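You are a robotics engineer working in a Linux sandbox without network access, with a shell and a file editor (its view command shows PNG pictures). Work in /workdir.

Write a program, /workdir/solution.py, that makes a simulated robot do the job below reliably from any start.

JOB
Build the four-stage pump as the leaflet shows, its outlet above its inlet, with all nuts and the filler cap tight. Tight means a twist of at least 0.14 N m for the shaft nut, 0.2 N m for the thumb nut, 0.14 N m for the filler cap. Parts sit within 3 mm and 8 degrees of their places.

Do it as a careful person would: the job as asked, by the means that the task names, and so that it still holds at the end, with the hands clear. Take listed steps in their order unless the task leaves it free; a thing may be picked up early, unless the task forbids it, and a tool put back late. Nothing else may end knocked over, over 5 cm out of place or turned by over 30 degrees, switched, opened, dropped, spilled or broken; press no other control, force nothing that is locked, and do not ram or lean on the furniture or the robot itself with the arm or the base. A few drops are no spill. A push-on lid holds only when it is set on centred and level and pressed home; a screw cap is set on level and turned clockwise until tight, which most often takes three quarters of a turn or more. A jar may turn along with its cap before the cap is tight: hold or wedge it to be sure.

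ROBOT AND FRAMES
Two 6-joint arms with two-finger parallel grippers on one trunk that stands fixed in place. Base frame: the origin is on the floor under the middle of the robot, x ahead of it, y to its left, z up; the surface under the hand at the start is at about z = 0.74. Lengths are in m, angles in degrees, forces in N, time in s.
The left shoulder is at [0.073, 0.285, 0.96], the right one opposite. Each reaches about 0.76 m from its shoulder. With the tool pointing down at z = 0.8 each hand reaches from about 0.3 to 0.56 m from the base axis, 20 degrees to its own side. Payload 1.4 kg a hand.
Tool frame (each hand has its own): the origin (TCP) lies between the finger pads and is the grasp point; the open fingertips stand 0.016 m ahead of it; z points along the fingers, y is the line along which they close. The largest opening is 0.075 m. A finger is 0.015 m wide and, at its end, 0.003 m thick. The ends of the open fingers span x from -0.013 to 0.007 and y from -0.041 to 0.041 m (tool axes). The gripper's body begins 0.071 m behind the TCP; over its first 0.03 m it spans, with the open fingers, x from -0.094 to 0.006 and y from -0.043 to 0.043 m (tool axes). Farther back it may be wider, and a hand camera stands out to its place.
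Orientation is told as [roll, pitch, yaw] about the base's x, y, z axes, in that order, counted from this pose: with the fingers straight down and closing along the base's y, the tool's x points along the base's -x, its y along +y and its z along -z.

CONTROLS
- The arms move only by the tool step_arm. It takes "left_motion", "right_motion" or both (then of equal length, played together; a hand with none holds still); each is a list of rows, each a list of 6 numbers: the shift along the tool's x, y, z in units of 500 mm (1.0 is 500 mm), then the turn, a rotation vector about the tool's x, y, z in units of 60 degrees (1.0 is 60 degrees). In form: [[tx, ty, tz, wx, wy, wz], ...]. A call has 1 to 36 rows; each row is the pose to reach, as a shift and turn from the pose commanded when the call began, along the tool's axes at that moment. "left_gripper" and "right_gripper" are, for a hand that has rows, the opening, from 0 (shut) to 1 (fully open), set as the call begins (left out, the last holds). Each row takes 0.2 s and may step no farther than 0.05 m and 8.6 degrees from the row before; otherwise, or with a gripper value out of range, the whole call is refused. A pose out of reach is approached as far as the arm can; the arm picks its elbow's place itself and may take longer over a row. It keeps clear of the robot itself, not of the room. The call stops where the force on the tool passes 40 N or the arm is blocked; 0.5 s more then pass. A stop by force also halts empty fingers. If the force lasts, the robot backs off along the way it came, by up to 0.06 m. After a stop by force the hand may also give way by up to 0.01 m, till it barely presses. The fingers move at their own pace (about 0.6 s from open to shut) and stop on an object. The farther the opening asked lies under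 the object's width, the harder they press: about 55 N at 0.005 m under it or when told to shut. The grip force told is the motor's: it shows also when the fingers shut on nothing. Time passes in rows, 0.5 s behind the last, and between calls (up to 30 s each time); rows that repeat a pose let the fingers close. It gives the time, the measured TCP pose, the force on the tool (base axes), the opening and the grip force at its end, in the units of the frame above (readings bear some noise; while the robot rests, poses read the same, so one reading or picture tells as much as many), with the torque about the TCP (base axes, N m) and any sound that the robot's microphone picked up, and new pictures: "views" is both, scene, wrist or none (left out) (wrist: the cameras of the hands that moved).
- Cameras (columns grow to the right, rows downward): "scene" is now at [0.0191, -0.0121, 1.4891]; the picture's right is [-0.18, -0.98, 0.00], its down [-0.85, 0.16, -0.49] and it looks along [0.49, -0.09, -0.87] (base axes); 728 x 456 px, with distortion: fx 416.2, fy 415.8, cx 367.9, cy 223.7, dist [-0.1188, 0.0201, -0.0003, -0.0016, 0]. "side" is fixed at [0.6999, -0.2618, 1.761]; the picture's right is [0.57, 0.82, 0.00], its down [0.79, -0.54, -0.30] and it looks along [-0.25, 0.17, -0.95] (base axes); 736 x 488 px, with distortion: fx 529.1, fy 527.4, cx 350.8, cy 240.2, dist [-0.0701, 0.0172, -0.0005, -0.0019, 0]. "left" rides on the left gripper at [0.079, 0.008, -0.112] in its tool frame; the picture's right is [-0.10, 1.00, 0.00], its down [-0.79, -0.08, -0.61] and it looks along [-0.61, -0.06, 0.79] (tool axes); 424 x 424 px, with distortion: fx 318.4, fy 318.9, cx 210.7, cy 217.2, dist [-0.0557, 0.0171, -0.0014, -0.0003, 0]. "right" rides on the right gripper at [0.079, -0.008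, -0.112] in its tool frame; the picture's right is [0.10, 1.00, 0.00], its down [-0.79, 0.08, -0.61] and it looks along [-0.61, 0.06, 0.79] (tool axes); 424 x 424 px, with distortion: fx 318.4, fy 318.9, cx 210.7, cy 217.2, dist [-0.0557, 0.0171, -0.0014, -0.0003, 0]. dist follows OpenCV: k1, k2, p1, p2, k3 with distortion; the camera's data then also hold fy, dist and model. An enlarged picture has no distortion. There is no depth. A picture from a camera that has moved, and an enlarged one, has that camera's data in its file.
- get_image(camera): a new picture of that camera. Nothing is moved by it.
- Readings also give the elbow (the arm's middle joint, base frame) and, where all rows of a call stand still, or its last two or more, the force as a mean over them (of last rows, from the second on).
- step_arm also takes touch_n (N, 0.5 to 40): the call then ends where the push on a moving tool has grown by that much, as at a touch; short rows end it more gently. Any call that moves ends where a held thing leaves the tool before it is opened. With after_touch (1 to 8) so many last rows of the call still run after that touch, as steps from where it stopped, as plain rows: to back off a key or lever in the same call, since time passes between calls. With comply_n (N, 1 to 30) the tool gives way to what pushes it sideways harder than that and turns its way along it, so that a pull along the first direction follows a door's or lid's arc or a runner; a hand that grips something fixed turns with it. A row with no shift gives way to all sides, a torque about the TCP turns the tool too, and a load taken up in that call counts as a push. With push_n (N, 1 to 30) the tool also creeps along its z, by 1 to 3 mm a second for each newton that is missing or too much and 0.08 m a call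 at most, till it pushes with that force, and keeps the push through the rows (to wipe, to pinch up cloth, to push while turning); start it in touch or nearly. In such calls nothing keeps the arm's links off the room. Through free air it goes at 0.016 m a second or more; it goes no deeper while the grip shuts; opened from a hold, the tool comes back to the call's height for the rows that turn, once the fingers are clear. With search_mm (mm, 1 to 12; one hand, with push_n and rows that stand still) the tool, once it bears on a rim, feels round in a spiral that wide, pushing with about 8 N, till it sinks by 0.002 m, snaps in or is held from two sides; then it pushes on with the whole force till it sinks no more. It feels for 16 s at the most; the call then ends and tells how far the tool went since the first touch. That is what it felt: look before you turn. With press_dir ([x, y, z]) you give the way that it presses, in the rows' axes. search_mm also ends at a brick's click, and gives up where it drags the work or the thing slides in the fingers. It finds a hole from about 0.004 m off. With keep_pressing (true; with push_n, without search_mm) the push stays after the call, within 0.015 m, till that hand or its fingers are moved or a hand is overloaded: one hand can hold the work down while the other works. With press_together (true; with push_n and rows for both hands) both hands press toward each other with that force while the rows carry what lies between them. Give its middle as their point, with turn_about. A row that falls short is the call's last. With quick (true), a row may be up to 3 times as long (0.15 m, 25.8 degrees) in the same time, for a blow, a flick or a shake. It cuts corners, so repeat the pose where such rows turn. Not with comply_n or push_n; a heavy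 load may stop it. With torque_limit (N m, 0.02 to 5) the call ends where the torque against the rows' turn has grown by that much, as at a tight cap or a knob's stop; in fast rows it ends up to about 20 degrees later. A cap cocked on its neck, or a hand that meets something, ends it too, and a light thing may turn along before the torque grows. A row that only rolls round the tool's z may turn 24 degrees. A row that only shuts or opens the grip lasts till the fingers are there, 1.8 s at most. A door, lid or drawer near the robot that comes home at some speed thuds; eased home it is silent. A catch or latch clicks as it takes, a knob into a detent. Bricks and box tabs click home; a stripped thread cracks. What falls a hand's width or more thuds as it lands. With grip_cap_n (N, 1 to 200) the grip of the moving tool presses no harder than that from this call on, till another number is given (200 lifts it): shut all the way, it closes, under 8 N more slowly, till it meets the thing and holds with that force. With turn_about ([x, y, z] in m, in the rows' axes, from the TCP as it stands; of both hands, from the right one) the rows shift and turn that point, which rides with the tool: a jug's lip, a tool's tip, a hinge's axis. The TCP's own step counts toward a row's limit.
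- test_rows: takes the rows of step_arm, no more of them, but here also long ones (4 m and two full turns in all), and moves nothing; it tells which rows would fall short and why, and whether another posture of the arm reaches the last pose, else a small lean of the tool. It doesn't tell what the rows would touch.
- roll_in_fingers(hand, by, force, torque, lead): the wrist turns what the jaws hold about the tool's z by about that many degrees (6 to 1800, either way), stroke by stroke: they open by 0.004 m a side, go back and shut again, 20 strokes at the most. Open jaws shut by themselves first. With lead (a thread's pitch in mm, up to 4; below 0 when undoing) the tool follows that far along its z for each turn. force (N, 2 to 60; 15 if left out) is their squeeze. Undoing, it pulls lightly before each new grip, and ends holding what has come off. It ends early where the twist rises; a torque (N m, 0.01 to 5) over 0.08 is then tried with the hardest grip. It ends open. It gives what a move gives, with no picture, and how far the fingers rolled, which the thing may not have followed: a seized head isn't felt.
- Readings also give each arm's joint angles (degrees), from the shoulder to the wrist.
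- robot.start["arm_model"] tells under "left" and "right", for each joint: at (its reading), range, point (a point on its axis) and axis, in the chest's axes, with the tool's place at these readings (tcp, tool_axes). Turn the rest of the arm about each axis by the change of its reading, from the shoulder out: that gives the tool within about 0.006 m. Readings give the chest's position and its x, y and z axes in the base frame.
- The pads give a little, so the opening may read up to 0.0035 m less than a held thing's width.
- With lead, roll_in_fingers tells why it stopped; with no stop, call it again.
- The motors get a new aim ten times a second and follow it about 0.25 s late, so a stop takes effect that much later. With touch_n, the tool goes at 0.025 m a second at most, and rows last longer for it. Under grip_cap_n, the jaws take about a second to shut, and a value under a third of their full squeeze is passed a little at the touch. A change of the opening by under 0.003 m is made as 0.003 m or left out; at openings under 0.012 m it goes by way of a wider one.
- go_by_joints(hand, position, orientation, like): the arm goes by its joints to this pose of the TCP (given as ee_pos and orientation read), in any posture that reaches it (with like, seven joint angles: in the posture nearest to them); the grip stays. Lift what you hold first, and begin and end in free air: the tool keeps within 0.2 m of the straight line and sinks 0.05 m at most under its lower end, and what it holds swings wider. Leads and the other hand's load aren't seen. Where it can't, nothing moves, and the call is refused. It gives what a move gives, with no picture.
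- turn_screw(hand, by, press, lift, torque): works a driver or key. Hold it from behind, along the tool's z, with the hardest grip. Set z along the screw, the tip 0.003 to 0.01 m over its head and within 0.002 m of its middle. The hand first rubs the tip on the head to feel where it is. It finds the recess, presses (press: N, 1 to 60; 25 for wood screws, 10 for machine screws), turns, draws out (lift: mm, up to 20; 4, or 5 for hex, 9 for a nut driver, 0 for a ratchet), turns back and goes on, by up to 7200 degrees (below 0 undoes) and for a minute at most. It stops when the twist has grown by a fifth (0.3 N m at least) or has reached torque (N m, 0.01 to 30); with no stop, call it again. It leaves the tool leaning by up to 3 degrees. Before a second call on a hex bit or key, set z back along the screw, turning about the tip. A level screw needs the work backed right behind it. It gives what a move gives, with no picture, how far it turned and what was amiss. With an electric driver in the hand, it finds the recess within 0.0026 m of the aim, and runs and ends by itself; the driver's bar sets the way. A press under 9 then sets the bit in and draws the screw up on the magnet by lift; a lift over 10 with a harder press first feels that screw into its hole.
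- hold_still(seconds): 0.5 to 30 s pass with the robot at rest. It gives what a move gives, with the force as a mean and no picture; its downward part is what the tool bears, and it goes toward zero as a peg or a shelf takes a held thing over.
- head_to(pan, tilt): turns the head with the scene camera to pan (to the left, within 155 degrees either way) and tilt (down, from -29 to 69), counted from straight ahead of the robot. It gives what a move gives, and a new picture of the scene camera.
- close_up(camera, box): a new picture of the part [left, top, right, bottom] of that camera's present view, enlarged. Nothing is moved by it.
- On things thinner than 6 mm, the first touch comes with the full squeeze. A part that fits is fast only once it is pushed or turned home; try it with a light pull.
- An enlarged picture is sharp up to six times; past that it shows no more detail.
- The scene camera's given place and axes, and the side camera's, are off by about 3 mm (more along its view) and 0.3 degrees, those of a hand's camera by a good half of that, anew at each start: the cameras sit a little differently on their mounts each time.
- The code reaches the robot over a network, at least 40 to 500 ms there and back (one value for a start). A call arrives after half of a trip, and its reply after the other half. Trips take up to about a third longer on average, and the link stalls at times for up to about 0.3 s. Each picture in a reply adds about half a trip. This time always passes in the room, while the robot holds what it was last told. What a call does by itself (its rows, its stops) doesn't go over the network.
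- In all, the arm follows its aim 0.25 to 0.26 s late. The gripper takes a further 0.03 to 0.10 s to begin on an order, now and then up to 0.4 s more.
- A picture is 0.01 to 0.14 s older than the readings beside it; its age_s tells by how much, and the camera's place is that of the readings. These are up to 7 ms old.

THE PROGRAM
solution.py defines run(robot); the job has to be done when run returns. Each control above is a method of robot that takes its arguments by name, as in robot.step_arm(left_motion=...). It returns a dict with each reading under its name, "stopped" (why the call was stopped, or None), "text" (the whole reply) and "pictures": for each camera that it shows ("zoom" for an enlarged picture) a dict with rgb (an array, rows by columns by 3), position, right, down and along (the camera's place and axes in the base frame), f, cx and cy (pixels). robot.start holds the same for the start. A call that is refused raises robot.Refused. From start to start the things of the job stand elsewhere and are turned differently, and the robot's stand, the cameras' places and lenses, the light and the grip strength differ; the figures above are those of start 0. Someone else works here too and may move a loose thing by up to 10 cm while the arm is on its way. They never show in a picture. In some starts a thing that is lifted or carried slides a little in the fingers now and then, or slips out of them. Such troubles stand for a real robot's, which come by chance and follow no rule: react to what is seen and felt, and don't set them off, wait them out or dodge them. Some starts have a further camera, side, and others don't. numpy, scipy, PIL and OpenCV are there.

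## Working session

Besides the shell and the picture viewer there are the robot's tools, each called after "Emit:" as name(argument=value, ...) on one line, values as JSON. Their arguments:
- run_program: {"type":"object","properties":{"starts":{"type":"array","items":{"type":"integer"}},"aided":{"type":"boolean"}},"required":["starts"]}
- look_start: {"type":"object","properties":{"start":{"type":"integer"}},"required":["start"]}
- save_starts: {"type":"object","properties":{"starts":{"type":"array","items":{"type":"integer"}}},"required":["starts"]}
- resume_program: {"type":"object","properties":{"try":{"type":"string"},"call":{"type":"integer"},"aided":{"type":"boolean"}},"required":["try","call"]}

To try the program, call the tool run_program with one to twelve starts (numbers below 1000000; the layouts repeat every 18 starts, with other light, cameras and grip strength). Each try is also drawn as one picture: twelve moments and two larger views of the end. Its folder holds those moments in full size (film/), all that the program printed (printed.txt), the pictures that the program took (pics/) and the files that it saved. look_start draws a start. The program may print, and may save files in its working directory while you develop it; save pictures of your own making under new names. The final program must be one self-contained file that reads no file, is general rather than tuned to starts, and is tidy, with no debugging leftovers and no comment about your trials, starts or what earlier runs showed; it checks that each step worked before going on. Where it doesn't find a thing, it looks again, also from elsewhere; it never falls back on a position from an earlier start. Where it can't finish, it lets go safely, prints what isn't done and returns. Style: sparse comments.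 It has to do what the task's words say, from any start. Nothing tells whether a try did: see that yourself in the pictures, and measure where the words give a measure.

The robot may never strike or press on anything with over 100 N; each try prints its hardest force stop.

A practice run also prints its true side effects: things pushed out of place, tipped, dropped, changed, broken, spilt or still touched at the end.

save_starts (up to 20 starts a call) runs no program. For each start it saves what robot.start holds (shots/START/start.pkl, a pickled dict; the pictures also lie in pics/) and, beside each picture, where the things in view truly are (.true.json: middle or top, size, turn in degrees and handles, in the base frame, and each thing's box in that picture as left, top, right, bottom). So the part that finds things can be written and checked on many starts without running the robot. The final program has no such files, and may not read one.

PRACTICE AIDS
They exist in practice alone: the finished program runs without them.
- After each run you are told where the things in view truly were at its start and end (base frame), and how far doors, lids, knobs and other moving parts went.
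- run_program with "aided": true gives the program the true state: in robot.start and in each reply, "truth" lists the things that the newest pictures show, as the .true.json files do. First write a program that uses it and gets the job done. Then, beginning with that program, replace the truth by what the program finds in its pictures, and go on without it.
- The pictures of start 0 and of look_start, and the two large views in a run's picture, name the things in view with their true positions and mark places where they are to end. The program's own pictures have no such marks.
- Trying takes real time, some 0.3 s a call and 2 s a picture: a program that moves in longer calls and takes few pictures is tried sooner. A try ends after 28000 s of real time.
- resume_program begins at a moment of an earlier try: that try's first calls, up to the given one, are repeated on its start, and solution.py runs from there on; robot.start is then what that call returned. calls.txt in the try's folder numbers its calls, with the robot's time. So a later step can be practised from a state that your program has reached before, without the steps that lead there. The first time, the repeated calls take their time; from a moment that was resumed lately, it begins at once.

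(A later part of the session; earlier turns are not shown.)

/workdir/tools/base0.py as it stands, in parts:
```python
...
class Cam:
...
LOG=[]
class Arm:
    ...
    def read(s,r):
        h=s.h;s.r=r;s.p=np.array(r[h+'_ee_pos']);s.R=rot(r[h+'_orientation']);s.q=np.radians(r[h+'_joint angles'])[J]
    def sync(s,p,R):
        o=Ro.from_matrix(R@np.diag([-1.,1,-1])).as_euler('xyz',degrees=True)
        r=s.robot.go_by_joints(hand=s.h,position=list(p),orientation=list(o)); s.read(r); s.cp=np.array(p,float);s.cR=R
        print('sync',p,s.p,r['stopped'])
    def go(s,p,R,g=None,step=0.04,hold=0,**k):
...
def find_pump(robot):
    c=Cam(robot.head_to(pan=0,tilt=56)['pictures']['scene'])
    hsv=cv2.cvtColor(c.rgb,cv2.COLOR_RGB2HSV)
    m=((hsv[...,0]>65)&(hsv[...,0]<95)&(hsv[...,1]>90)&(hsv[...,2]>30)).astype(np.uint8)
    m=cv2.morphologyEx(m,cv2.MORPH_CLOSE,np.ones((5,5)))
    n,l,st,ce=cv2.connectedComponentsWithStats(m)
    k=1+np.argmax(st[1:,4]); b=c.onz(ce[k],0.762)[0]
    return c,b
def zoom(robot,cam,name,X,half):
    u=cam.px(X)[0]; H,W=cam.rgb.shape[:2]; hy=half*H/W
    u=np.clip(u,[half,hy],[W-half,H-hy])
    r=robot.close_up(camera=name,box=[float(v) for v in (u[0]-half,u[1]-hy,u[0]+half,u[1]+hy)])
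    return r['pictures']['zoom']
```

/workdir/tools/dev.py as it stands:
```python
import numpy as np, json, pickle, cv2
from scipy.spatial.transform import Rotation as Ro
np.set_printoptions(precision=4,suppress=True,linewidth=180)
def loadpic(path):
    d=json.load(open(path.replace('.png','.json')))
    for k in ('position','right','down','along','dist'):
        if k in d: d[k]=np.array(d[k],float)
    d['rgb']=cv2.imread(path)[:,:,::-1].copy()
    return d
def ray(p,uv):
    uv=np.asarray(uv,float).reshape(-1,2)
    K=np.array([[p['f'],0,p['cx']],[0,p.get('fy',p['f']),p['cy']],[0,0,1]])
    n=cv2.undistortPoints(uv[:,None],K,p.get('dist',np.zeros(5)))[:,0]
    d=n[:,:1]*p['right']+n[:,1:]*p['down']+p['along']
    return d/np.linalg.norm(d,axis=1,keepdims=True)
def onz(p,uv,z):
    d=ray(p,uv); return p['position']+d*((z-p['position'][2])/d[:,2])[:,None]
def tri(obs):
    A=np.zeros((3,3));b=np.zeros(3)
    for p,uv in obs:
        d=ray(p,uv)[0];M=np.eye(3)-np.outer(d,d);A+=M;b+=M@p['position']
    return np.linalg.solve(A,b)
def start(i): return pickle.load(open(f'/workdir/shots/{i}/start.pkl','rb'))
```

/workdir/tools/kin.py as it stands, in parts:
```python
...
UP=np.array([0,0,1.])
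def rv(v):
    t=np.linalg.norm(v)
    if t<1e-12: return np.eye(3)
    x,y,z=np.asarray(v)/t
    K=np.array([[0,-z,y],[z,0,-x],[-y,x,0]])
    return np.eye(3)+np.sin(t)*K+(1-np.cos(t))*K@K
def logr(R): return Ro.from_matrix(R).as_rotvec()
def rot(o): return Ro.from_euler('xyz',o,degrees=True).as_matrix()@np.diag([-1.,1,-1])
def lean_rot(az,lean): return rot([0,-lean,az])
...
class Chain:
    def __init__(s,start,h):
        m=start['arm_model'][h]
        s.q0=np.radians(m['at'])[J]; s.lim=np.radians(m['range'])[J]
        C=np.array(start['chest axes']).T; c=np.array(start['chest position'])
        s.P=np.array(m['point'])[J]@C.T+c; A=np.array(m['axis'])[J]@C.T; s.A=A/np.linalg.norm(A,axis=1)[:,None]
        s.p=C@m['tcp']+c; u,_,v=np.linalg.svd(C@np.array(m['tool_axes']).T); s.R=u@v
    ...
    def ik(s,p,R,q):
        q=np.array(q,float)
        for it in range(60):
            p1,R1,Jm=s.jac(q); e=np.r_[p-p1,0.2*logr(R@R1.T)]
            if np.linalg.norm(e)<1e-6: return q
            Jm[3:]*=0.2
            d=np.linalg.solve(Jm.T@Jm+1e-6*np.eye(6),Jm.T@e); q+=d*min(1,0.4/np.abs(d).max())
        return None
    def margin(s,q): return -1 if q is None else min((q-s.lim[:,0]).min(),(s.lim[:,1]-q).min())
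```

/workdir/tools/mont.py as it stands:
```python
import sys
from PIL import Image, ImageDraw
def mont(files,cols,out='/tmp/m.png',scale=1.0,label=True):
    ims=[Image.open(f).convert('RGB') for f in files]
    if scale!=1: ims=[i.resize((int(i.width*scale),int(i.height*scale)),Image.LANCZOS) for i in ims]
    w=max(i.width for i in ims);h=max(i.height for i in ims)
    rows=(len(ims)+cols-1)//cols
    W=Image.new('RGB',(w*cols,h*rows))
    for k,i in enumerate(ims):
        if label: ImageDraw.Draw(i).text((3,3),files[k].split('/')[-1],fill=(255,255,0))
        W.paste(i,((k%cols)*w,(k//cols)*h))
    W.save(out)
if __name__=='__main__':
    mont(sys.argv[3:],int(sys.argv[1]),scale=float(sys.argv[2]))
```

View /tmp/m.png

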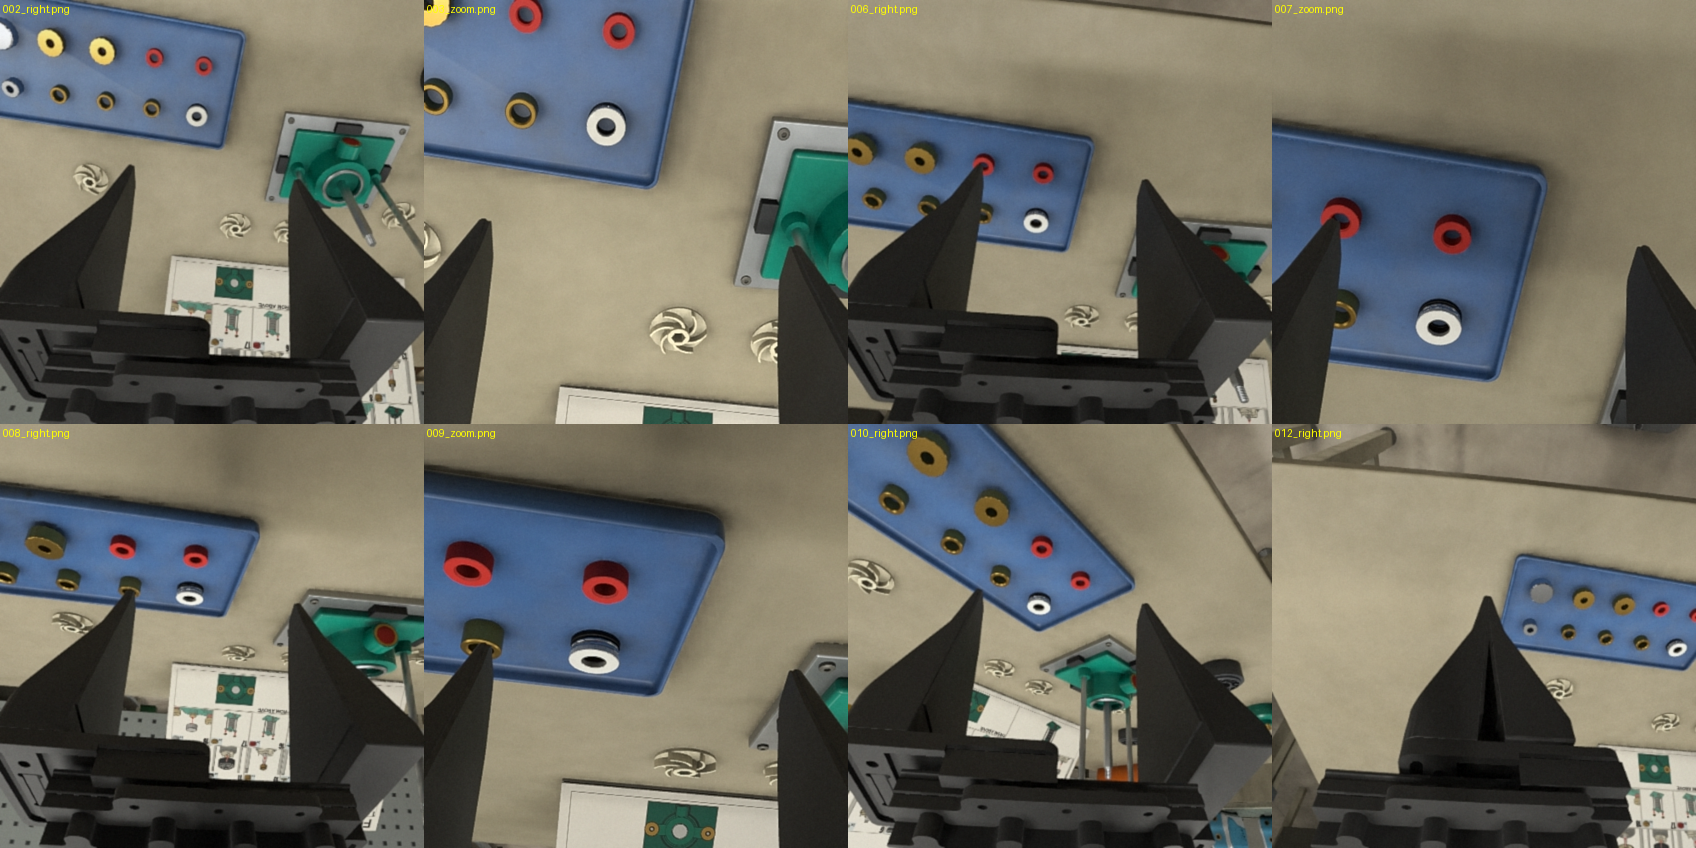

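```bash
cd /workdir; python3 tools/mont.py 2 1 runs/004_start7/pics/00[5-7]_zoom.png runs/004_start0/pics/005_zoom.png runs/004_start17/pics/00[57]_zoom.png
```

```text
(no output)
```

View /tmp/m.png

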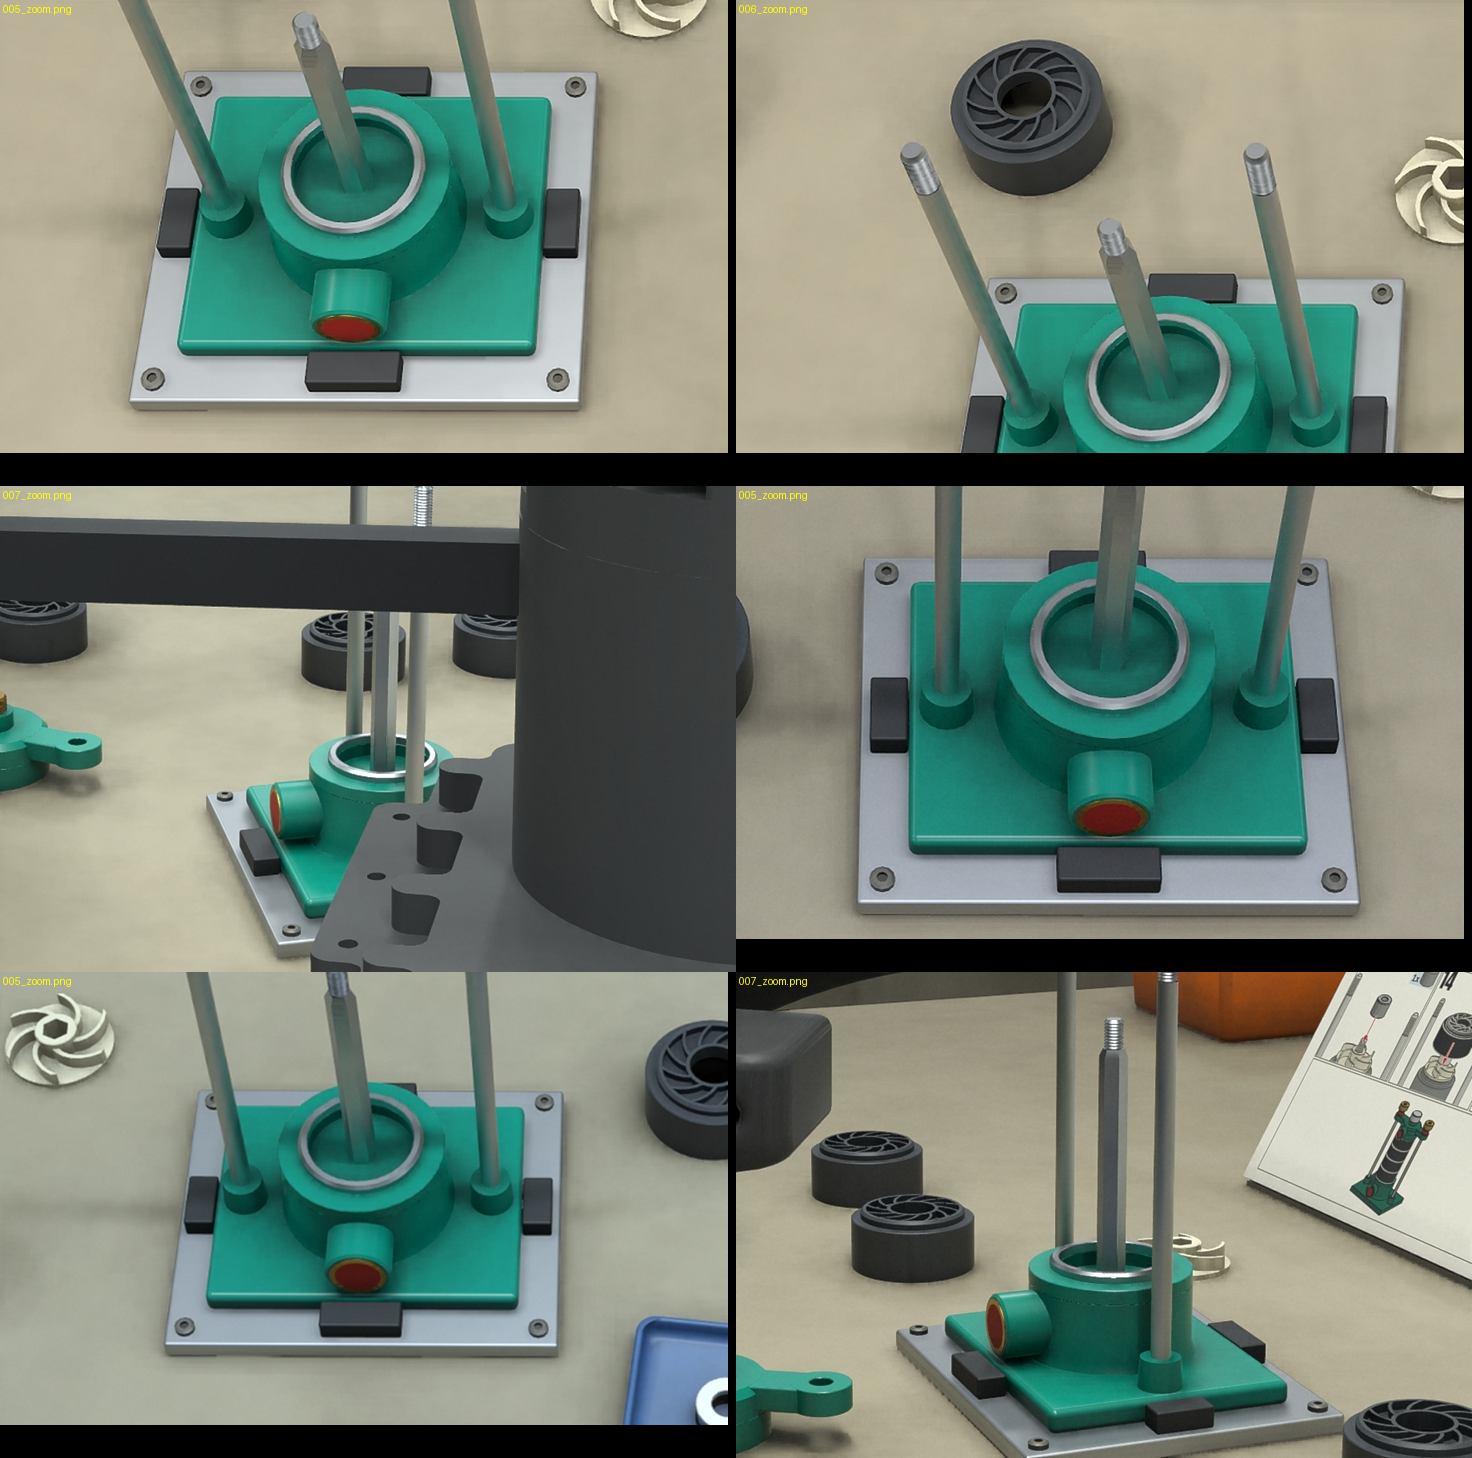

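```bash
cd /workdir; cat > tools/vis.py <<'E'
import numpy as np, cv2
from kin import rv, logr, UP
def unit(v): return v/np.linalg.norm(v,axis=-1,keepdims=True)
LUM,GREEN,RED,WARM,ANY=range(5)
class View:
    def __init__(s,p):
        s.p=np.array(p['position'],float); u,_,v=np.linalg.svd(np.c_[p['right'],p['down'],p['along']]); s.R=u@v
        s.f=np.array([p['f'],p.get('fy',p['f'])]); s.c=np.array([p['cx'],p['cy']]); s.rgb=np.ascontiguousarray(p['rgb'])
        if 'dist' in p:
            K=np.array([[s.f[0],0,s.c[0]],[0,s.f[1],s.c[1]],[0,0,1]]); s.rgb=cv2.undistort(s.rgb,K,np.array(p['dist'],float))
        s.h,s.w=s.rgb.shape[:2]
        L=np.log(cv2.GaussianBlur(s.rgb.astype(np.float32),(0,0),0.8)+12)
        r,g,b=L[...,0],L[...,1],L[...,2]
        s.ch=np.dstack([(r+g+b)/3,g-r,r-g,(r+g)/2-b])
    def px(s,X,pose=None):
        p,R=pose or (s.p,s.R)
        Y=(X-p)@R
        return Y[...,:2]/Y[...,2:]*s.f+s.c
    def ray(s,uv):
        n=(np.asarray(uv,float)-s.c)/s.f
        return np.concatenate([n,np.ones(n.shape[:-1]+(1,))],-1)@s.R.T
    def onz(s,uv,z):
        d=s.ray(uv); return s.p+d*(z-s.p[2])/d[...,2:]
# an edge sample: point(3), tangent(3), outward(3), channel, sign of the change going outward
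def pack(X,T,O,ch,sg):
    n=len(X); return np.c_[X,np.broadcast_to(T,(n,3)),np.broadcast_to(O,(n,3)),np.full(n,ch),np.full(n,sg)]
def line(a,b,out,ch=ANY,sg=0,n=12):
    a,b=np.array(a,float),np.array(b,float); t=(np.arange(n)[:,None]+.5)/n
    return pack(a+t*(b-a),unit(b-a),out,ch,sg)
def ring(c,r,ch=ANY,sg=0,n=36,a0=0,a1=2*np.pi,axes=np.eye(3)):
    a=a0+(a1-a0)*(np.arange(n)+.5)/n
    O=np.outer(np.cos(a),axes[0])+np.outer(np.sin(a),axes[1]); T=np.outer(-np.sin(a),axes[0])+np.outer(np.cos(a),axes[1])
    return pack(c+r*O,T,O,ch,sg)
def sides(c,r,z0,z1,eye,ch=ANY,sg=0,n=10):
    d=eye[:2]-c[:2]; a=np.arctan2(d[1],d[0]); b=np.arccos(min(r/np.hypot(*d),1)); out=[]
    for t in (a-b,a+b):
        o=np.array([np.cos(t),np.sin(t),0]); q=np.array([c[0],c[1],0])+r*o
        out.append(line(q+z0*UP,q+z1*UP,o,ch,sg,n))
    return np.vstack(out)
def hidden(X,eye,cyl=(),box=(),eps=0.0004):
    d=eye-X; h=np.zeros(len(X),bool); d=np.where(np.abs(d)<1e-9,1e-9,d)
    for cx,cy,r,z0,z1 in cyl:
        o=X[:,:2]-[cx,cy]; a=(d[:,:2]**2).sum(1); b=(o*d[:,:2]).sum(1); q=b*b-a*((o*o).sum(1)-(r-eps)**2)
        s=np.sqrt(np.maximum(q,0)); u=(z0+eps-X[:,2])/d[:,2]; v=(z1-eps-X[:,2])/d[:,2]
        h|=(q>0)&(np.maximum.reduce([(-b-s)/a,np.minimum(u,v),0*a])<np.minimum.reduce([(-b+s)/a,np.maximum(u,v),0*a+1]))
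    for lo,hi in box:
        u=(np.add(lo,eps)-X)/d; v=(np.subtract(hi,eps)-X)/d
        h|=np.maximum(np.minimum(u,v).max(1),0)<np.minimum(np.maximum(u,v).min(1),1)
    return h
def normals(v,E,pose):
    u=v.px(E[:,:3],pose); t=unit(v.px(E[:,:3]+1e-4*E[:,3:6],pose)-u); n=t[:,::-1]*[1,-1]
    n*=np.where(((v.px(E[:,:3]+1e-4*E[:,6:9],pose)-u)*n).sum(1)<0,-1,1)[:,None]
    return u,n,t
def profiles(v,E,u,n,t,span):
    k=np.arange(-span-1,span+2)
    P=0
    for off in (-1.5,0,1.5):
        xy=(u[:,None]+off*t[:,None]+k[None,:,None]*n[:,None]).astype(np.float32)
        P=P+cv2.remap(v.ch,xy[...,0],xy[...,1],cv2.INTER_LINEAR,borderMode=cv2.BORDER_REPLICATE)/3
    G=(P[:,2:]-P[:,:-2])/2
    ch=E[:,9].astype(int)
    S=np.take_along_axis(G,np.minimum(ch,3)[:,None,None],2)[...,0]*E[:,10:11]
    A=np.sqrt(G[...,0]**2+G[...,1]**2+2*G[...,3]**2)
    return np.where((ch==ANY)[:,None],A,np.maximum(S,0))
def peaks(S,span,floor=0.012):
    m=S[:,1:-1]; ok=(m>S[:,:-2])&(m>=S[:,2:])&(m>floor)&(m>0.3*m.max(1,keepdims=True))
    den=S[:,:-2]-2*m+S[:,2:]
    pos=np.arange(-span+1,span)+0.5*(S[:,:-2]-S[:,2:])/np.where(ok,den,-1)
    return np.where(ok,pos,1e3),m
def draw(v,E,pose,res=None,scale=1):
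    im=cv2.resize(v.rgb,None,fx=scale,fy=scale,interpolation=cv2.INTER_CUBIC)
    u=v.px(E[:,:3],pose)
    for i,q in enumerate(u):
        col=(255,255,0) if res is None or abs(res[i])<1.5 else (255,0,0)
        if np.abs(q).max()<5000: cv2.circle(im,tuple(np.round(((q+.5)*scale-.5)*16).astype(int)),18,col,-1,cv2.LINE_AA,4)
    return im
E
cat > tools/dims.py <<'E'
import sys,glob; sys.path.insert(0,'/workdir/tools')
from dev import loadpic; from vis import *
import pickle
from scipy.optimize import least_squares
np.set_printoptions(precision=4,suppress=True,linewidth=180)
D0=dict(fx=.065,fy=.077,fz=.005,gx=.050,gy=.062,gz0=.006,gz1=.015,sx=.058,sy=.070,sr=.004,sz=.007,hr=.034,hz=.050,ro=.0245,ri=.021,rz=.053,rz0=.051,
        px=.048,pz=.033,pr=.009,ry=.0505,rr=.004,rt=.193,rtr=.003,st=.150,str=.003,sthr=.004,rthr=.004)
def model(D,eye):
    g=lambda *a:np.array(a,float); E=[]
    d=type('D',(),D)
    for sx in (-1,1):
        near=eye[0]*sx>d.gx; z=d.gz0 if near else d.gz1
        E.append(line([sx*d.gx,-d.gy+.004,z],[sx*d.gx,d.gy-.004,z],[sx,0,-1e-3*near],GREEN,-1,24))
        near=eye[1]*sx>d.gy; z=d.gz0 if near else d.gz1
        E.append(line([-d.gx+.004,sx*d.gy,z],[d.gx-.004,sx*d.gy,z],[0,sx,0],GREEN,-1,20))
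        near=eye[0]*sx>d.fx; z=0 if near else d.fz
        E.append(line([sx*d.fx,-d.fy+.004,z],[sx*d.fx,d.fy-.004,z],[sx,0,0],WARM,1,20))
        near=eye[1]*sx>d.fy; z=0 if near else d.fz
        E.append(line([-d.fx+.004,sx*d.fy,z],[d.fx-.004,sx*d.fy,z],[0,sx,0],WARM,1,16))
        for sy in (-1,1): E.append(ring(g(sx*d.sx,sy*d.sy,d.sz),d.sr,LUM,1,10))
        c=g(0,sx*d.ry,0)
        E.append(sides(c,d.rr,.03,.168,eye,n=20)); E.append(sides(c,d.rthr,.175,.188,eye,n=3))
        a=np.arctan2(-(eye-c)[1],-(eye-c)[0]); E.append(ring(c+d.rt*UP,d.rtr,ANY,0,6,a-1,a+1))
    a=np.arctan2(-eye[1],-eye[0])
    E.append(sides(g(0,0,0),d.sthr,.138,.147,eye,n=3)); E.append(ring(d.st*UP,d.str,ANY,0,6,a-1,a+1))
    E.append(ring(d.rz0*UP,d.ro,GREEN,1,20,a+np.pi/2+.3,a+3*np.pi/2-.3))
    E.append(ring(d.rz*UP,d.ri,GREEN,1,20,a+np.pi/2+.3,a+3*np.pi/2-.3)*[1,1,1,1,1,1,-1,-1,-1,1,1])
    E.append(ring(d.hz*UP,d.hr,ANY,0,30,a-1.3,a+1.3))
    E.append(sides(g(0,0,0),d.hr,.02,.047,eye,n=5))
    E.append(ring(g(-d.px,0,d.pz),d.pr,RED,-1,24,axes=np.eye(3)[1:]))
    return np.vstack(E)
def solids(D):
    d=type('D',(),D)
    cyl=[(0,0,d.hr,0.01,d.hz),(0,d.ry,d.rr,0,d.rt),(0,-d.ry,d.rr,0,d.rt),(0,0,.006,.05,.135),(0,d.ry,.008,.01,.026),(0,-d.ry,.008,.01,.026)]
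    box=[([-d.px+.001,-.013,.022],[0,.013,.044]),([-d.gx+.001,-d.gy+.001,d.gz0],[d.gx-.001,d.gy-.001,d.gz1-.001]),([-.063,-.018,0],[-.049,.018,.016]),([.049,-.018,0],[.063,.018,.016]),([-.016,.061,0],[.016,.075,.016]),([-.016,-.075,0],[.016,-.061,.016])]
    return cyl,box
def pose_of(p0,R0,x): return p0+x[:3],rv(x[3:])@R0
if __name__=='__main__':
    groups=[]
    for run in sorted(glob.glob('/workdir/runs/004_*')):
        b=pickle.load(open(run+'/log.pkl','rb'))['b']; b[2]=.74
        vs=[View(loadpic(f'{run}/pics/00{k}_zoom.png')) for k in (5,6)]
        # shift search
        best=None; v=vs[0]
        for dx in np.arange(-.012,.02,.002):
            for dy in np.arange(-.008,.0081,.002):
                p=v.p-b-[dx,dy,0]; E=model(D0,p); E=E[E[:,9]==GREEN]
                u,n,t=normals(v,E,(p,v.R)); sc=np.minimum(profiles(v,E,u,n,t,4).max(1),.15).sum()
                if best is None or sc>best[0]: best=sc,p
        groups.append([vs,best[1],vs[0].R,np.zeros(6),b])
    D=dict(D0); keys=[k for k in D0 if k not in('fy',)]+['fy']
    for it,span in enumerate((10,8,6,5,4,4)):
        obs=[]
        for gi,(vs,p0,R0,x,b) in enumerate(groups):
            pose=pose_of(p0,R0,x); E=model(D,pose[0]); vis=~hidden(E[:,:3],pose[0],*solids(D))
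            for v in vs:
                u,n,t=normals(v,E,pose); pos,m=peaks(profiles(v,E,u,n,t,span),span)
                k=np.argmax(np.where(pos<100,m*np.exp(-.5*(pos/span*1.5)**2),-1),1); off=pos[np.arange(len(k)),k]
                ok=vis&(off<100)&(u>5).all(1)&(u<[v.w-5,v.h-5]).all(1)
                obs.append((gi,v,ok,(u+off[:,None]*n)[ok],n[ok]))
        def res(z):
            Dz=dict(zip(keys,z[:len(keys)])); X=z[len(keys):].reshape(-1,6); r=[]
            ps=[pose_of(g[1],g[2],x) for g,x in zip(groups,X)]; Es=[model(Dz,p[0]) for p in ps]
            for gi,v,ok,q,n in obs: r.append(((v.px(Es[gi][ok,:3],ps[gi])-q)*n).sum(1))
            r.append((X[:,3:5]/.004).ravel()*1); r.append(X[:,2]/.004*1); r.append((z[:len(keys)]-[D0[k] for k in keys])/.003)
            return np.concatenate(r)
        z=np.r_[[D[k] for k in keys],np.concatenate([g[3] for g in groups])]
        o=least_squares(res,z,loss='cauchy',f_scale=1.,x_scale=1e-3,max_nfev=8,diff_step=None)
        D=dict(zip(keys,o.x[:len(keys)]))
        for g,x in zip(groups,o.x[len(keys):].reshape(-1,6)): g[3]=x
        print(it,np.median(np.abs(o.fun)))
    print({k:round(float(v),5) for k,v in D.items()})
    for g in groups: print(g[0][0].p-g[1]-g[3][:3],g[3][2],np.degrees(g[3][3:]))
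    ims=[]
    for g in groups[:2]:
        pose=pose_of(g[1],g[2],g[3]); E=model(D,pose[0]); E=E[~hidden(E[:,:3],pose[0],*solids(D))]
        ims.append(np.hstack([draw(v,E,pose) for v in g[0]]))
    cv2.imwrite('/tmp/m.png',np.vstack(ims)[:,:,::-1])
    pickle.dump(D,open('/workdir/tools/D.pkl','wb'))
E
time python3 tools/dims.py
```

```text
0 0.8073774375771314
1 0.5621566124538747
2 0.2614445985386319
3 0.19720697112964716
4 0.1855279253547597
5 0.1854358826813418
{'fx': 0.0663, 'fz': 0.00052, 'gx': 0.05017, 'gy': 0.0622, 'gz0': 0.0035, 'gz1': 0.00903, 'sx': 0.05849, 'sy': 0.07074, 'sr': 0.00421, 'sz': 0.00189, 'hr': 0.03269, 'hz': 0.04561, 'ro': 0.02498, 'ri': 0.02105, 'rz': 0.04939, 'rz0': 0.04787, 'px': 0.04951, 'pz': 0.02499, 'pr': 0.01139, 'ry': 0.0506, 'rr': 0.00386, 'rt': 0.19019, 'rtr': 0.00275, 'st': 0.14643, 'str': 0.0033, 'sthr': 0.00382, 'rthr': 0.00383, 'fy': 0.07851}
[ 0.4965 -0.0542  0.7438] -0.0038056183808547603 [-0.1728 -0.0231 -0.0402]
[0.4996 0.1016 0.7379] 0.0020889036419743817 [-0.1191 -0.069  -0.1009]
[ 0.4999 -0.0012  0.7374] 0.0025514053649743234 [ 0.166  -0.3066 -0.2788]
[0.4947 0.1055 0.7434] -0.0033763972082507016 [0.2492 0.0381 0.2804]
[0.5463 0.0002 0.7419] -0.0018722536878841547 [-0.036  -0.2395  0.3609]
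[0.4934 0.051  0.7428] -0.002831788792132924 [-0.0642 -0.2298 -0.0352]
[0.598  0.1024 0.7402] -0.00023387065961710248 [-0.1268 -0.0539  0.0885]
[0.494  0.1029 0.7358] 0.004200915255020774 [0.3344 0.1552 0.1886]
[0.4983 0.1488 0.7393] 0.000727721200911535 [-0.0359 -0.0584  0.156 ]
[0.395  0.1497 0.738 ] 0.00201491379245313 [ 0.063  -0.3902  0.1519]
[0.5929 0.0495 0.7403] -0.0003458627190752773 [ 0.166  -0.2891 -0.1125]
[0.5502 0.0527 0.7387] 0.0012783104633504127 [-0.1135 -0.1617 -0.2891]
real	0m45.259s
user	0m50.676s
sys	0m0.296s
```

```bash
cd /workdir; cat > /tmp/a.py <<'E'
import sys; sys.path.insert(0,'/workdir/tools')
from dev import loadpic; from vis import *
ims=[]
for f in ('runs/003_start6/pics/002_right.png','runs/003_start6/pics/012_right.png'):
    v=View(loadpic(f)); im=(255*(v.rgb/255.)**0.5).astype(np.uint8)[140:]
    im=cv2.resize(im,None,fx=2,fy=2,interpolation=cv2.INTER_CUBIC); ims.append(im)
cv2.imwrite('/tmp/m.png',np.hstack(ims)[:,:,::-1])
E
python3 /tmp/a.py
```

```text
(no output)
```

View /tmp/m.png

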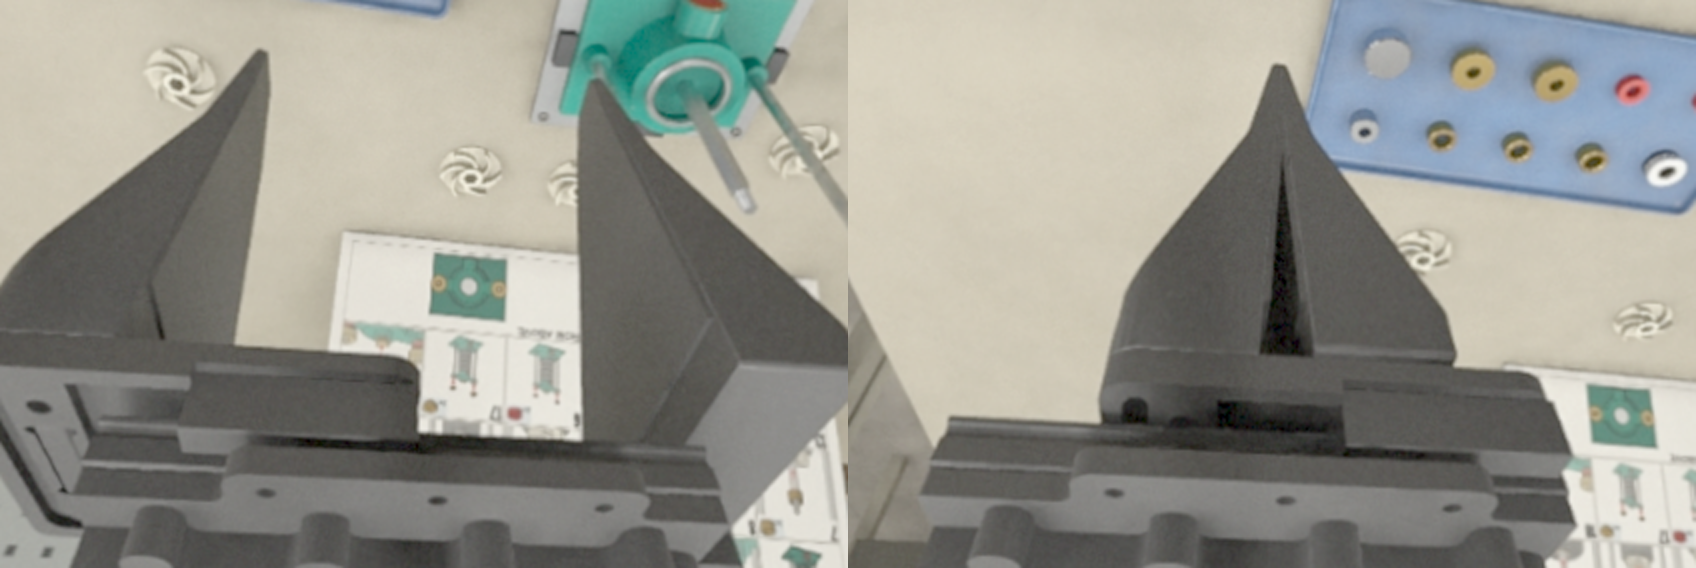

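```bash
cd /workdir; cat > /tmp/main.py <<'E'
def run(robot):
    rng=np.random.default_rng(int(abs(robot.start['left_ee_pos'][0])*1e4))
    A={h:Arm(robot,h) for h in ('left','right')}
    park={'left':([0.22,0.47,0.98],rot([0,0,30])),'right':([0.22,-0.47,0.98],rot([0,0,-30]))}
    for h in A: A[h].sync(*park[h])
    c,b=find_pump(robot); b=b+[0.008,0.002,0]; b[2]=0.74
    pics=[]
    def keep(tag,p,**k):
        p=dict(p); p['rgb']=cv2.imencode('.png',p['rgb'])[1]; pics.append(dict(tag=tag,pic=p,log=len(LOG)-1,**k))
    keep('scene',zoom(robot,c,'scene',b+[0,0,0.06],80))
    for h,a in A.items():
        cam0=Cam(robot.start['pictures'][h]); p0=np.array(robot.start[h+'_ee_pos']); R0=rot(robot.start[h+'_orientation'])
        tc=R0.T@(cam0.p-p0); Rc=R0.T@cam0.R
        sg=1 if h=='left' else -1
        a.go([0.33,0.25*sg,0.98],lean_rot(-20*sg,25))
        n=0
        while n<36:
            p=np.array([rng.uniform(0.28,b[0]-0.06),b[1]+sg*rng.uniform(-0.06,0.25),rng.uniform(0.84,0.98)])
            az=np.degrees(np.arctan2(b[1]-p[1],b[0]+.05-p[0]))+rng.uniform(-10,10); R=rot([rng.uniform(-15,15),-rng.uniform(10,60),az])
            if a.ch.margin(a.ch.ik(p,R,a.q))<0.1: continue
            cam0.p=p+R@tc; cam0.R=R@Rc
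            if cam0.p[2]<0.84: continue
            u=cam0.px(b+[0,0,0.02])[0]
            if not(150<u[0]<275 and 60<u[1]<150): continue
            if any(a.ch.margin(a.ch.ik(a.cp+(p-a.cp)*t,a.cR@rv(t*logr(a.cR.T@R)),a.q))<0.05 for t in (.25,.5,.75)): continue
            n+=1
            for k in range(3 if n%4==0 else 1):
                if k: p=p+rng.normal(0,0.003 if k==1 else 0.001,3)
                a.go(p,R,hold=1)
                keep(h,zoom(robot,cam0,h,b+[0,0,0.06],190),p=a.p,R=a.R,q=a.q,cp=a.cp,cR=a.cR)
        a.go([0.33,0.25*sg,0.98],lean_rot(-20*sg,25)); a.go(*park[h])
    a=A['left']
    p=np.array([0.40,0.12,1.08]); y=p-c.p; y/=np.linalg.norm(y); z=np.cross(y,UP); z/=np.linalg.norm(z)
    a.go([0.33,0.3,1.05],lean_rot(-30,45))
    for name in ('y','x'):
        for s in (1,-1):
            R=np.c_[np.cross(s*y,z),s*y,z] if name=='y' else np.c_[s*y,np.cross(z,s*y),z]
            try:
                a.sync(p,R); keep('grip',zoom(robot,c,'scene',p-0.06*z,110),p=a.p,R=a.R); break
            except robot.Refused as e: print(e)
    pickle.dump(dict(b=b,pics=pics,LOG=LOG,start={k:v for k,v in robot.start.items() if k!='pictures'}),open('log.pkl','wb'))
E
cat tools/kin.py tools/base0.py /tmp/main.py > solution.py
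```

```text
(no output)
```

Emit:
run_program(starts=[6,1,17])

```text
start 6: the program crashed; ended at 8 s after 7 calls; force stops 0; side effects: none; picture: runs/005_start6/film.png
truly, at the start (base frame, m): shaft seal middle [0.435, -0.132, 0.749], turned -94.0 degrees; impeller middle [0.609, -0.064, 0.746], turned -83.0 degrees; shaft sleeve middle [0.431, -0.185, 0.75], turned -94.0 degrees; diffuser middle [0.51, 0.296, 0.754], turned -83.0 degrees; impeller middle [0.543, -0.275, 0.746], turned -43.0 degrees; shaft sleeve middle [0.427, -0.238, 0.75], turned -94.0 degrees; diffuser middle [0.361, 0.143, 0.754], turned 180.0 degrees; impeller middle [0.613, 0.022, 0.746], turned 146.0 degrees; shaft sleeve middle [0.423, -0.291, 0.75], turned -94.0 degrees; diffuser middle [0.46, 0.211, 0.754], turned -164.0 degrees; impeller middle [0.565, 0.18, 0.746], turned -17.0 degrees; diffuser middle [0.639, 0.326, 0.754], turned -36.0 degrees; outlet head middle [0.364, 0.354, 0.76], turned -153.0 degrees; rod collar middle [0.381, -0.128, 0.748], turned -94.0 degrees; rod collar middle [0.377, -0.181, 0.748], turned -94.0 degrees; shaft nut middle [0.419, -0.344, 0.751], turned -94.0 degrees
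truly, at the end (base frame, m): shaft seal middle [0.435, -0.132, 0.749], turned -94.0 degrees; impeller middle [0.609, -0.064, 0.746], turned -83.0 degrees; shaft sleeve middle [0.431, -0.185, 0.75], turned -94.0 degrees; diffuser middle [0.51, 0.296, 0.754], turned -83.0 degrees; impeller middle [0.543, -0.275, 0.746], turned -43.0 degrees; shaft sleeve middle [0.427, -0.238, 0.75], turned -94.0 degrees; diffuser middle [0.361, 0.143, 0.754], turned 180.0 degrees; impeller middle [0.613, 0.022, 0.746], turned 146.0 degrees; shaft sleeve middle [0.423, -0.291, 0.75], turned -94.0 degrees; diffuser middle [0.46, 0.211, 0.754], turned -164.0 degrees; impeller middle [0.565, 0.18, 0.746], turned -17.0 degrees; diffuser middle [0.639, 0.326, 0.754], turned -36.0 degrees; outlet head middle [0.364, 0.354, 0.76], turned -153.0 degrees; rod collar middle [0.381, -0.128, 0.748], turned -94.0 degrees; rod collar middle [0.377, -0.181, 0.748], turned -94.0 degrees; shaft nut middle [0.419, -0.344, 0.751], turned -94.0 degrees
sync [0.22, 0.47, 0.98] [0.2203 0.4716 0.9801] None
sync [0.22, -0.47, 0.98] [ 0.2204 -0.4728  0.9797] None
Traceback (most recent call last):
  File "solution.py", line 116, in run
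    keep(h,zoom(robot,cam0,h,b+[0,0,0.06],190),p=a.p,R=a.R,q=a.q,cp=a.cp,cR=a.cR)
    ~~~~^^^^^^^^^^^^^^^^^^^^^^^^^^^^^^^^^^^^^^^^^^^^^^^^^^^^^^^^^^^^^^^^^^^^^^^^^
TypeError: run.<locals>.keep() got multiple values for argument 'p'

start 1: the program crashed; ended at 8 s after 7 calls; force stops 0; side effects: none; picture: runs/005_start1/film.png
truly, at the start (base frame, m): shaft seal middle [0.391, -0.181, 0.749], turned -85.0 degrees; impeller middle [0.568, -0.205, 0.746], turned -156.0 degrees; shaft sleeve middle [0.396, -0.233, 0.75], turned -85.0 degrees; diffuser middle [0.39, 0.383, 0.754], turned -40.0 degrees; impeller middle [0.604, -0.007, 0.746], turned 23.0 degrees; shaft sleeve middle [0.4, -0.286, 0.75], turned -85.0 degrees; diffuser middle [0.481, 0.247, 0.754], turned -103.0 degrees; impeller middle [0.358, -0.024, 0.746], turned 153.0 degrees; shaft sleeve middle [0.404, -0.339, 0.75], turned -85.0 degrees; diffuser middle [0.601, 0.207, 0.754], turned 73.0 degrees; impeller middle [0.622, -0.303, 0.746], turned 113.0 degrees; diffuser middle [0.541, 0.411, 0.754], turned -68.0 degrees; outlet head middle [0.356, 0.223, 0.76], turned -126.0 degrees; rod collar middle [0.336, -0.185, 0.748], turned -85.0 degrees; rod collar middle [0.341, -0.238, 0.748], turned -85.0 degrees; shaft nut middle [0.409, -0.392, 0.751], turned -85.0 degrees
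truly, at the end (base frame, m): shaft seal middle [0.391, -0.181, 0.749], turned -85.0 degrees; impeller middle [0.568, -0.205, 0.746], turned -156.0 degrees; shaft sleeve middle [0.396, -0.233, 0.75], turned -85.0 degrees; diffuser middle [0.39, 0.383, 0.754], turned -40.0 degrees; impeller middle [0.604, -0.007, 0.746], turned 23.0 degrees; shaft sleeve middle [0.4, -0.286, 0.75], turned -85.0 degrees; diffuser middle [0.481, 0.247, 0.754], turned -103.0 degrees; impeller middle [0.358, -0.024, 0.746], turned 153.0 degrees; shaft sleeve middle [0.404, -0.339, 0.75], turned -85.0 degrees; diffuser middle [0.601, 0.207, 0.754], turned 73.0 degrees; impeller middle [0.622, -0.303, 0.746], turned 113.0 degrees; diffuser middle [0.541, 0.411, 0.754], turned -68.0 degrees; outlet head middle [0.356, 0.223, 0.76], turned -126.0 degrees; rod collar middle [0.336, -0.185, 0.748], turned -85.0 degrees; rod collar middle [0.341, -0.238, 0.748], turned -85.0 degrees; shaft nut middle [0.409, -0.392, 0.751], turned -85.0 degrees
sync [0.22, 0.47, 0.98] [0.2211 0.4719 0.9798] None
sync [0.22, -0.47, 0.98] [ 0.2212 -0.4719  0.9796] None
Traceback (most recent call last):
  File "solution.py", line 116, in run
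    keep(h,zoom(robot,cam0,h,b+[0,0,0.06],190),p=a.p,R=a.R,q=a.q,cp=a.cp,cR=a.cR)
    ~~~~^^^^^^^^^^^^^^^^^^^^^^^^^^^^^^^^^^^^^^^^^^^^^^^^^^^^^^^^^^^^^^^^^^^^^^^^^
TypeError: run.<locals>.keep() got multiple values for argument 'p'

start 17: the program crashed; ended at 8 s after 7 calls; force stops 0; side effects: none; picture: runs/005_start17/film.png
truly, at the start (base frame, m): shaft seal middle [0.493, -0.044, 0.749], turned -97.0 degrees; impeller middle [0.686, 0.242, 0.746], turned 64.0 degrees; shaft sleeve middle [0.487, -0.096, 0.75], turned -97.0 degrees; diffuser middle [0.568, 0.287, 0.754], turned -155.0 degrees; impeller middle [0.623, -0.256, 0.746], turned -103.0 degrees; shaft sleeve middle [0.481, -0.149, 0.75], turned -97.0 degrees; diffuser middle [0.457, 0.368, 0.754], turned 43.0 degrees; impeller middle [0.611, -0.135, 0.746], turned 1.0 degrees; shaft sleeve middle [0.475, -0.202, 0.75], turned -97.0 degrees; diffuser middle [0.585, 0.414, 0.754], turned -35.0 degrees; impeller middle [0.757, -0.169, 0.746], turned 155.0 degrees; diffuser middle [0.653, -0.042, 0.754], turned -178.0 degrees; outlet head middle [0.416, 0.101, 0.76], turned -31.0 degrees; rod collar middle [0.439, -0.037, 0.748], turned -97.0 degrees; rod collar middle [0.433, -0.09, 0.748], turned -97.0 degrees; shaft nut middle [0.468, -0.254, 0.751], turned -97.0 degrees
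truly, at the end (base frame, m): shaft seal middle [0.493, -0.044, 0.749], turned -97.0 degrees; impeller middle [0.686, 0.242, 0.746], turned 64.0 degrees; shaft sleeve middle [0.487, -0.096, 0.75], turned -97.0 degrees; diffuser middle [0.568, 0.287, 0.754], turned -155.0 degrees; impeller middle [0.623, -0.256, 0.746], turned -103.0 degrees; shaft sleeve middle [0.481, -0.149, 0.75], turned -97.0 degrees; diffuser middle [0.457, 0.368, 0.754], turned 43.0 degrees; impeller middle [0.611, -0.135, 0.746], turned 1.0 degrees; shaft sleeve middle [0.475, -0.202, 0.75], turned -97.0 degrees; diffuser middle [0.585, 0.414, 0.754], turned -35.0 degrees; impeller middle [0.757, -0.169, 0.746], turned 155.0 degrees; diffuser middle [0.653, -0.042, 0.754], turned -178.0 degrees; outlet head middle [0.416, 0.101, 0.76], turned -31.0 degrees; rod collar middle [0.439, -0.037, 0.748], turned -97.0 degrees; rod collar middle [0.433, -0.09, 0.748], turned -97.0 degrees; shaft nut middle [0.468, -0.254, 0.751], turned -97.0 degrees
sync [0.22, 0.47, 0.98] [0.2212 0.4722 0.9798] None
sync [0.22, -0.47, 0.98] [ 0.2209 -0.4716  0.9792] None
Traceback (most recent call last):
  File "solution.py", line 116, in run
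    keep(h,zoom(robot,cam0,h,b+[0,0,0.06],190),p=a.p,R=a.R,q=a.q,cp=a.cp,cR=a.cR)
    ~~~~^^^^^^^^^^^^^^^^^^^^^^^^^^^^^^^^^^^^^^^^^^^^^^^^^^^^^^^^^^^^^^^^^^^^^^^^^
TypeError: run.<locals>.keep() got multiple values for argument 'p'
```

```bash
cd /workdir; python3 - <<'E'
s=open('/tmp/main.py').read()
s=s.replace("def keep(tag,p,**k):","def keep(tag,pic,**k):").replace("p=dict(p); p['rgb']=cv2.imencode('.png',p['rgb'])[1]; pics.append(dict(tag=tag,pic=p,","p=dict(pic); p['rgb']=cv2.imencode('.png',p['rgb'])[1]; pics.append(dict(tag=tag,pic=p,")
open('/tmp/main.py','w').write(s)
E
cp /tmp/main.py tools/main_calib.py; cat tools/kin.py tools/base0.py /tmp/main.py > solution.py
```

```text
(no output)
```

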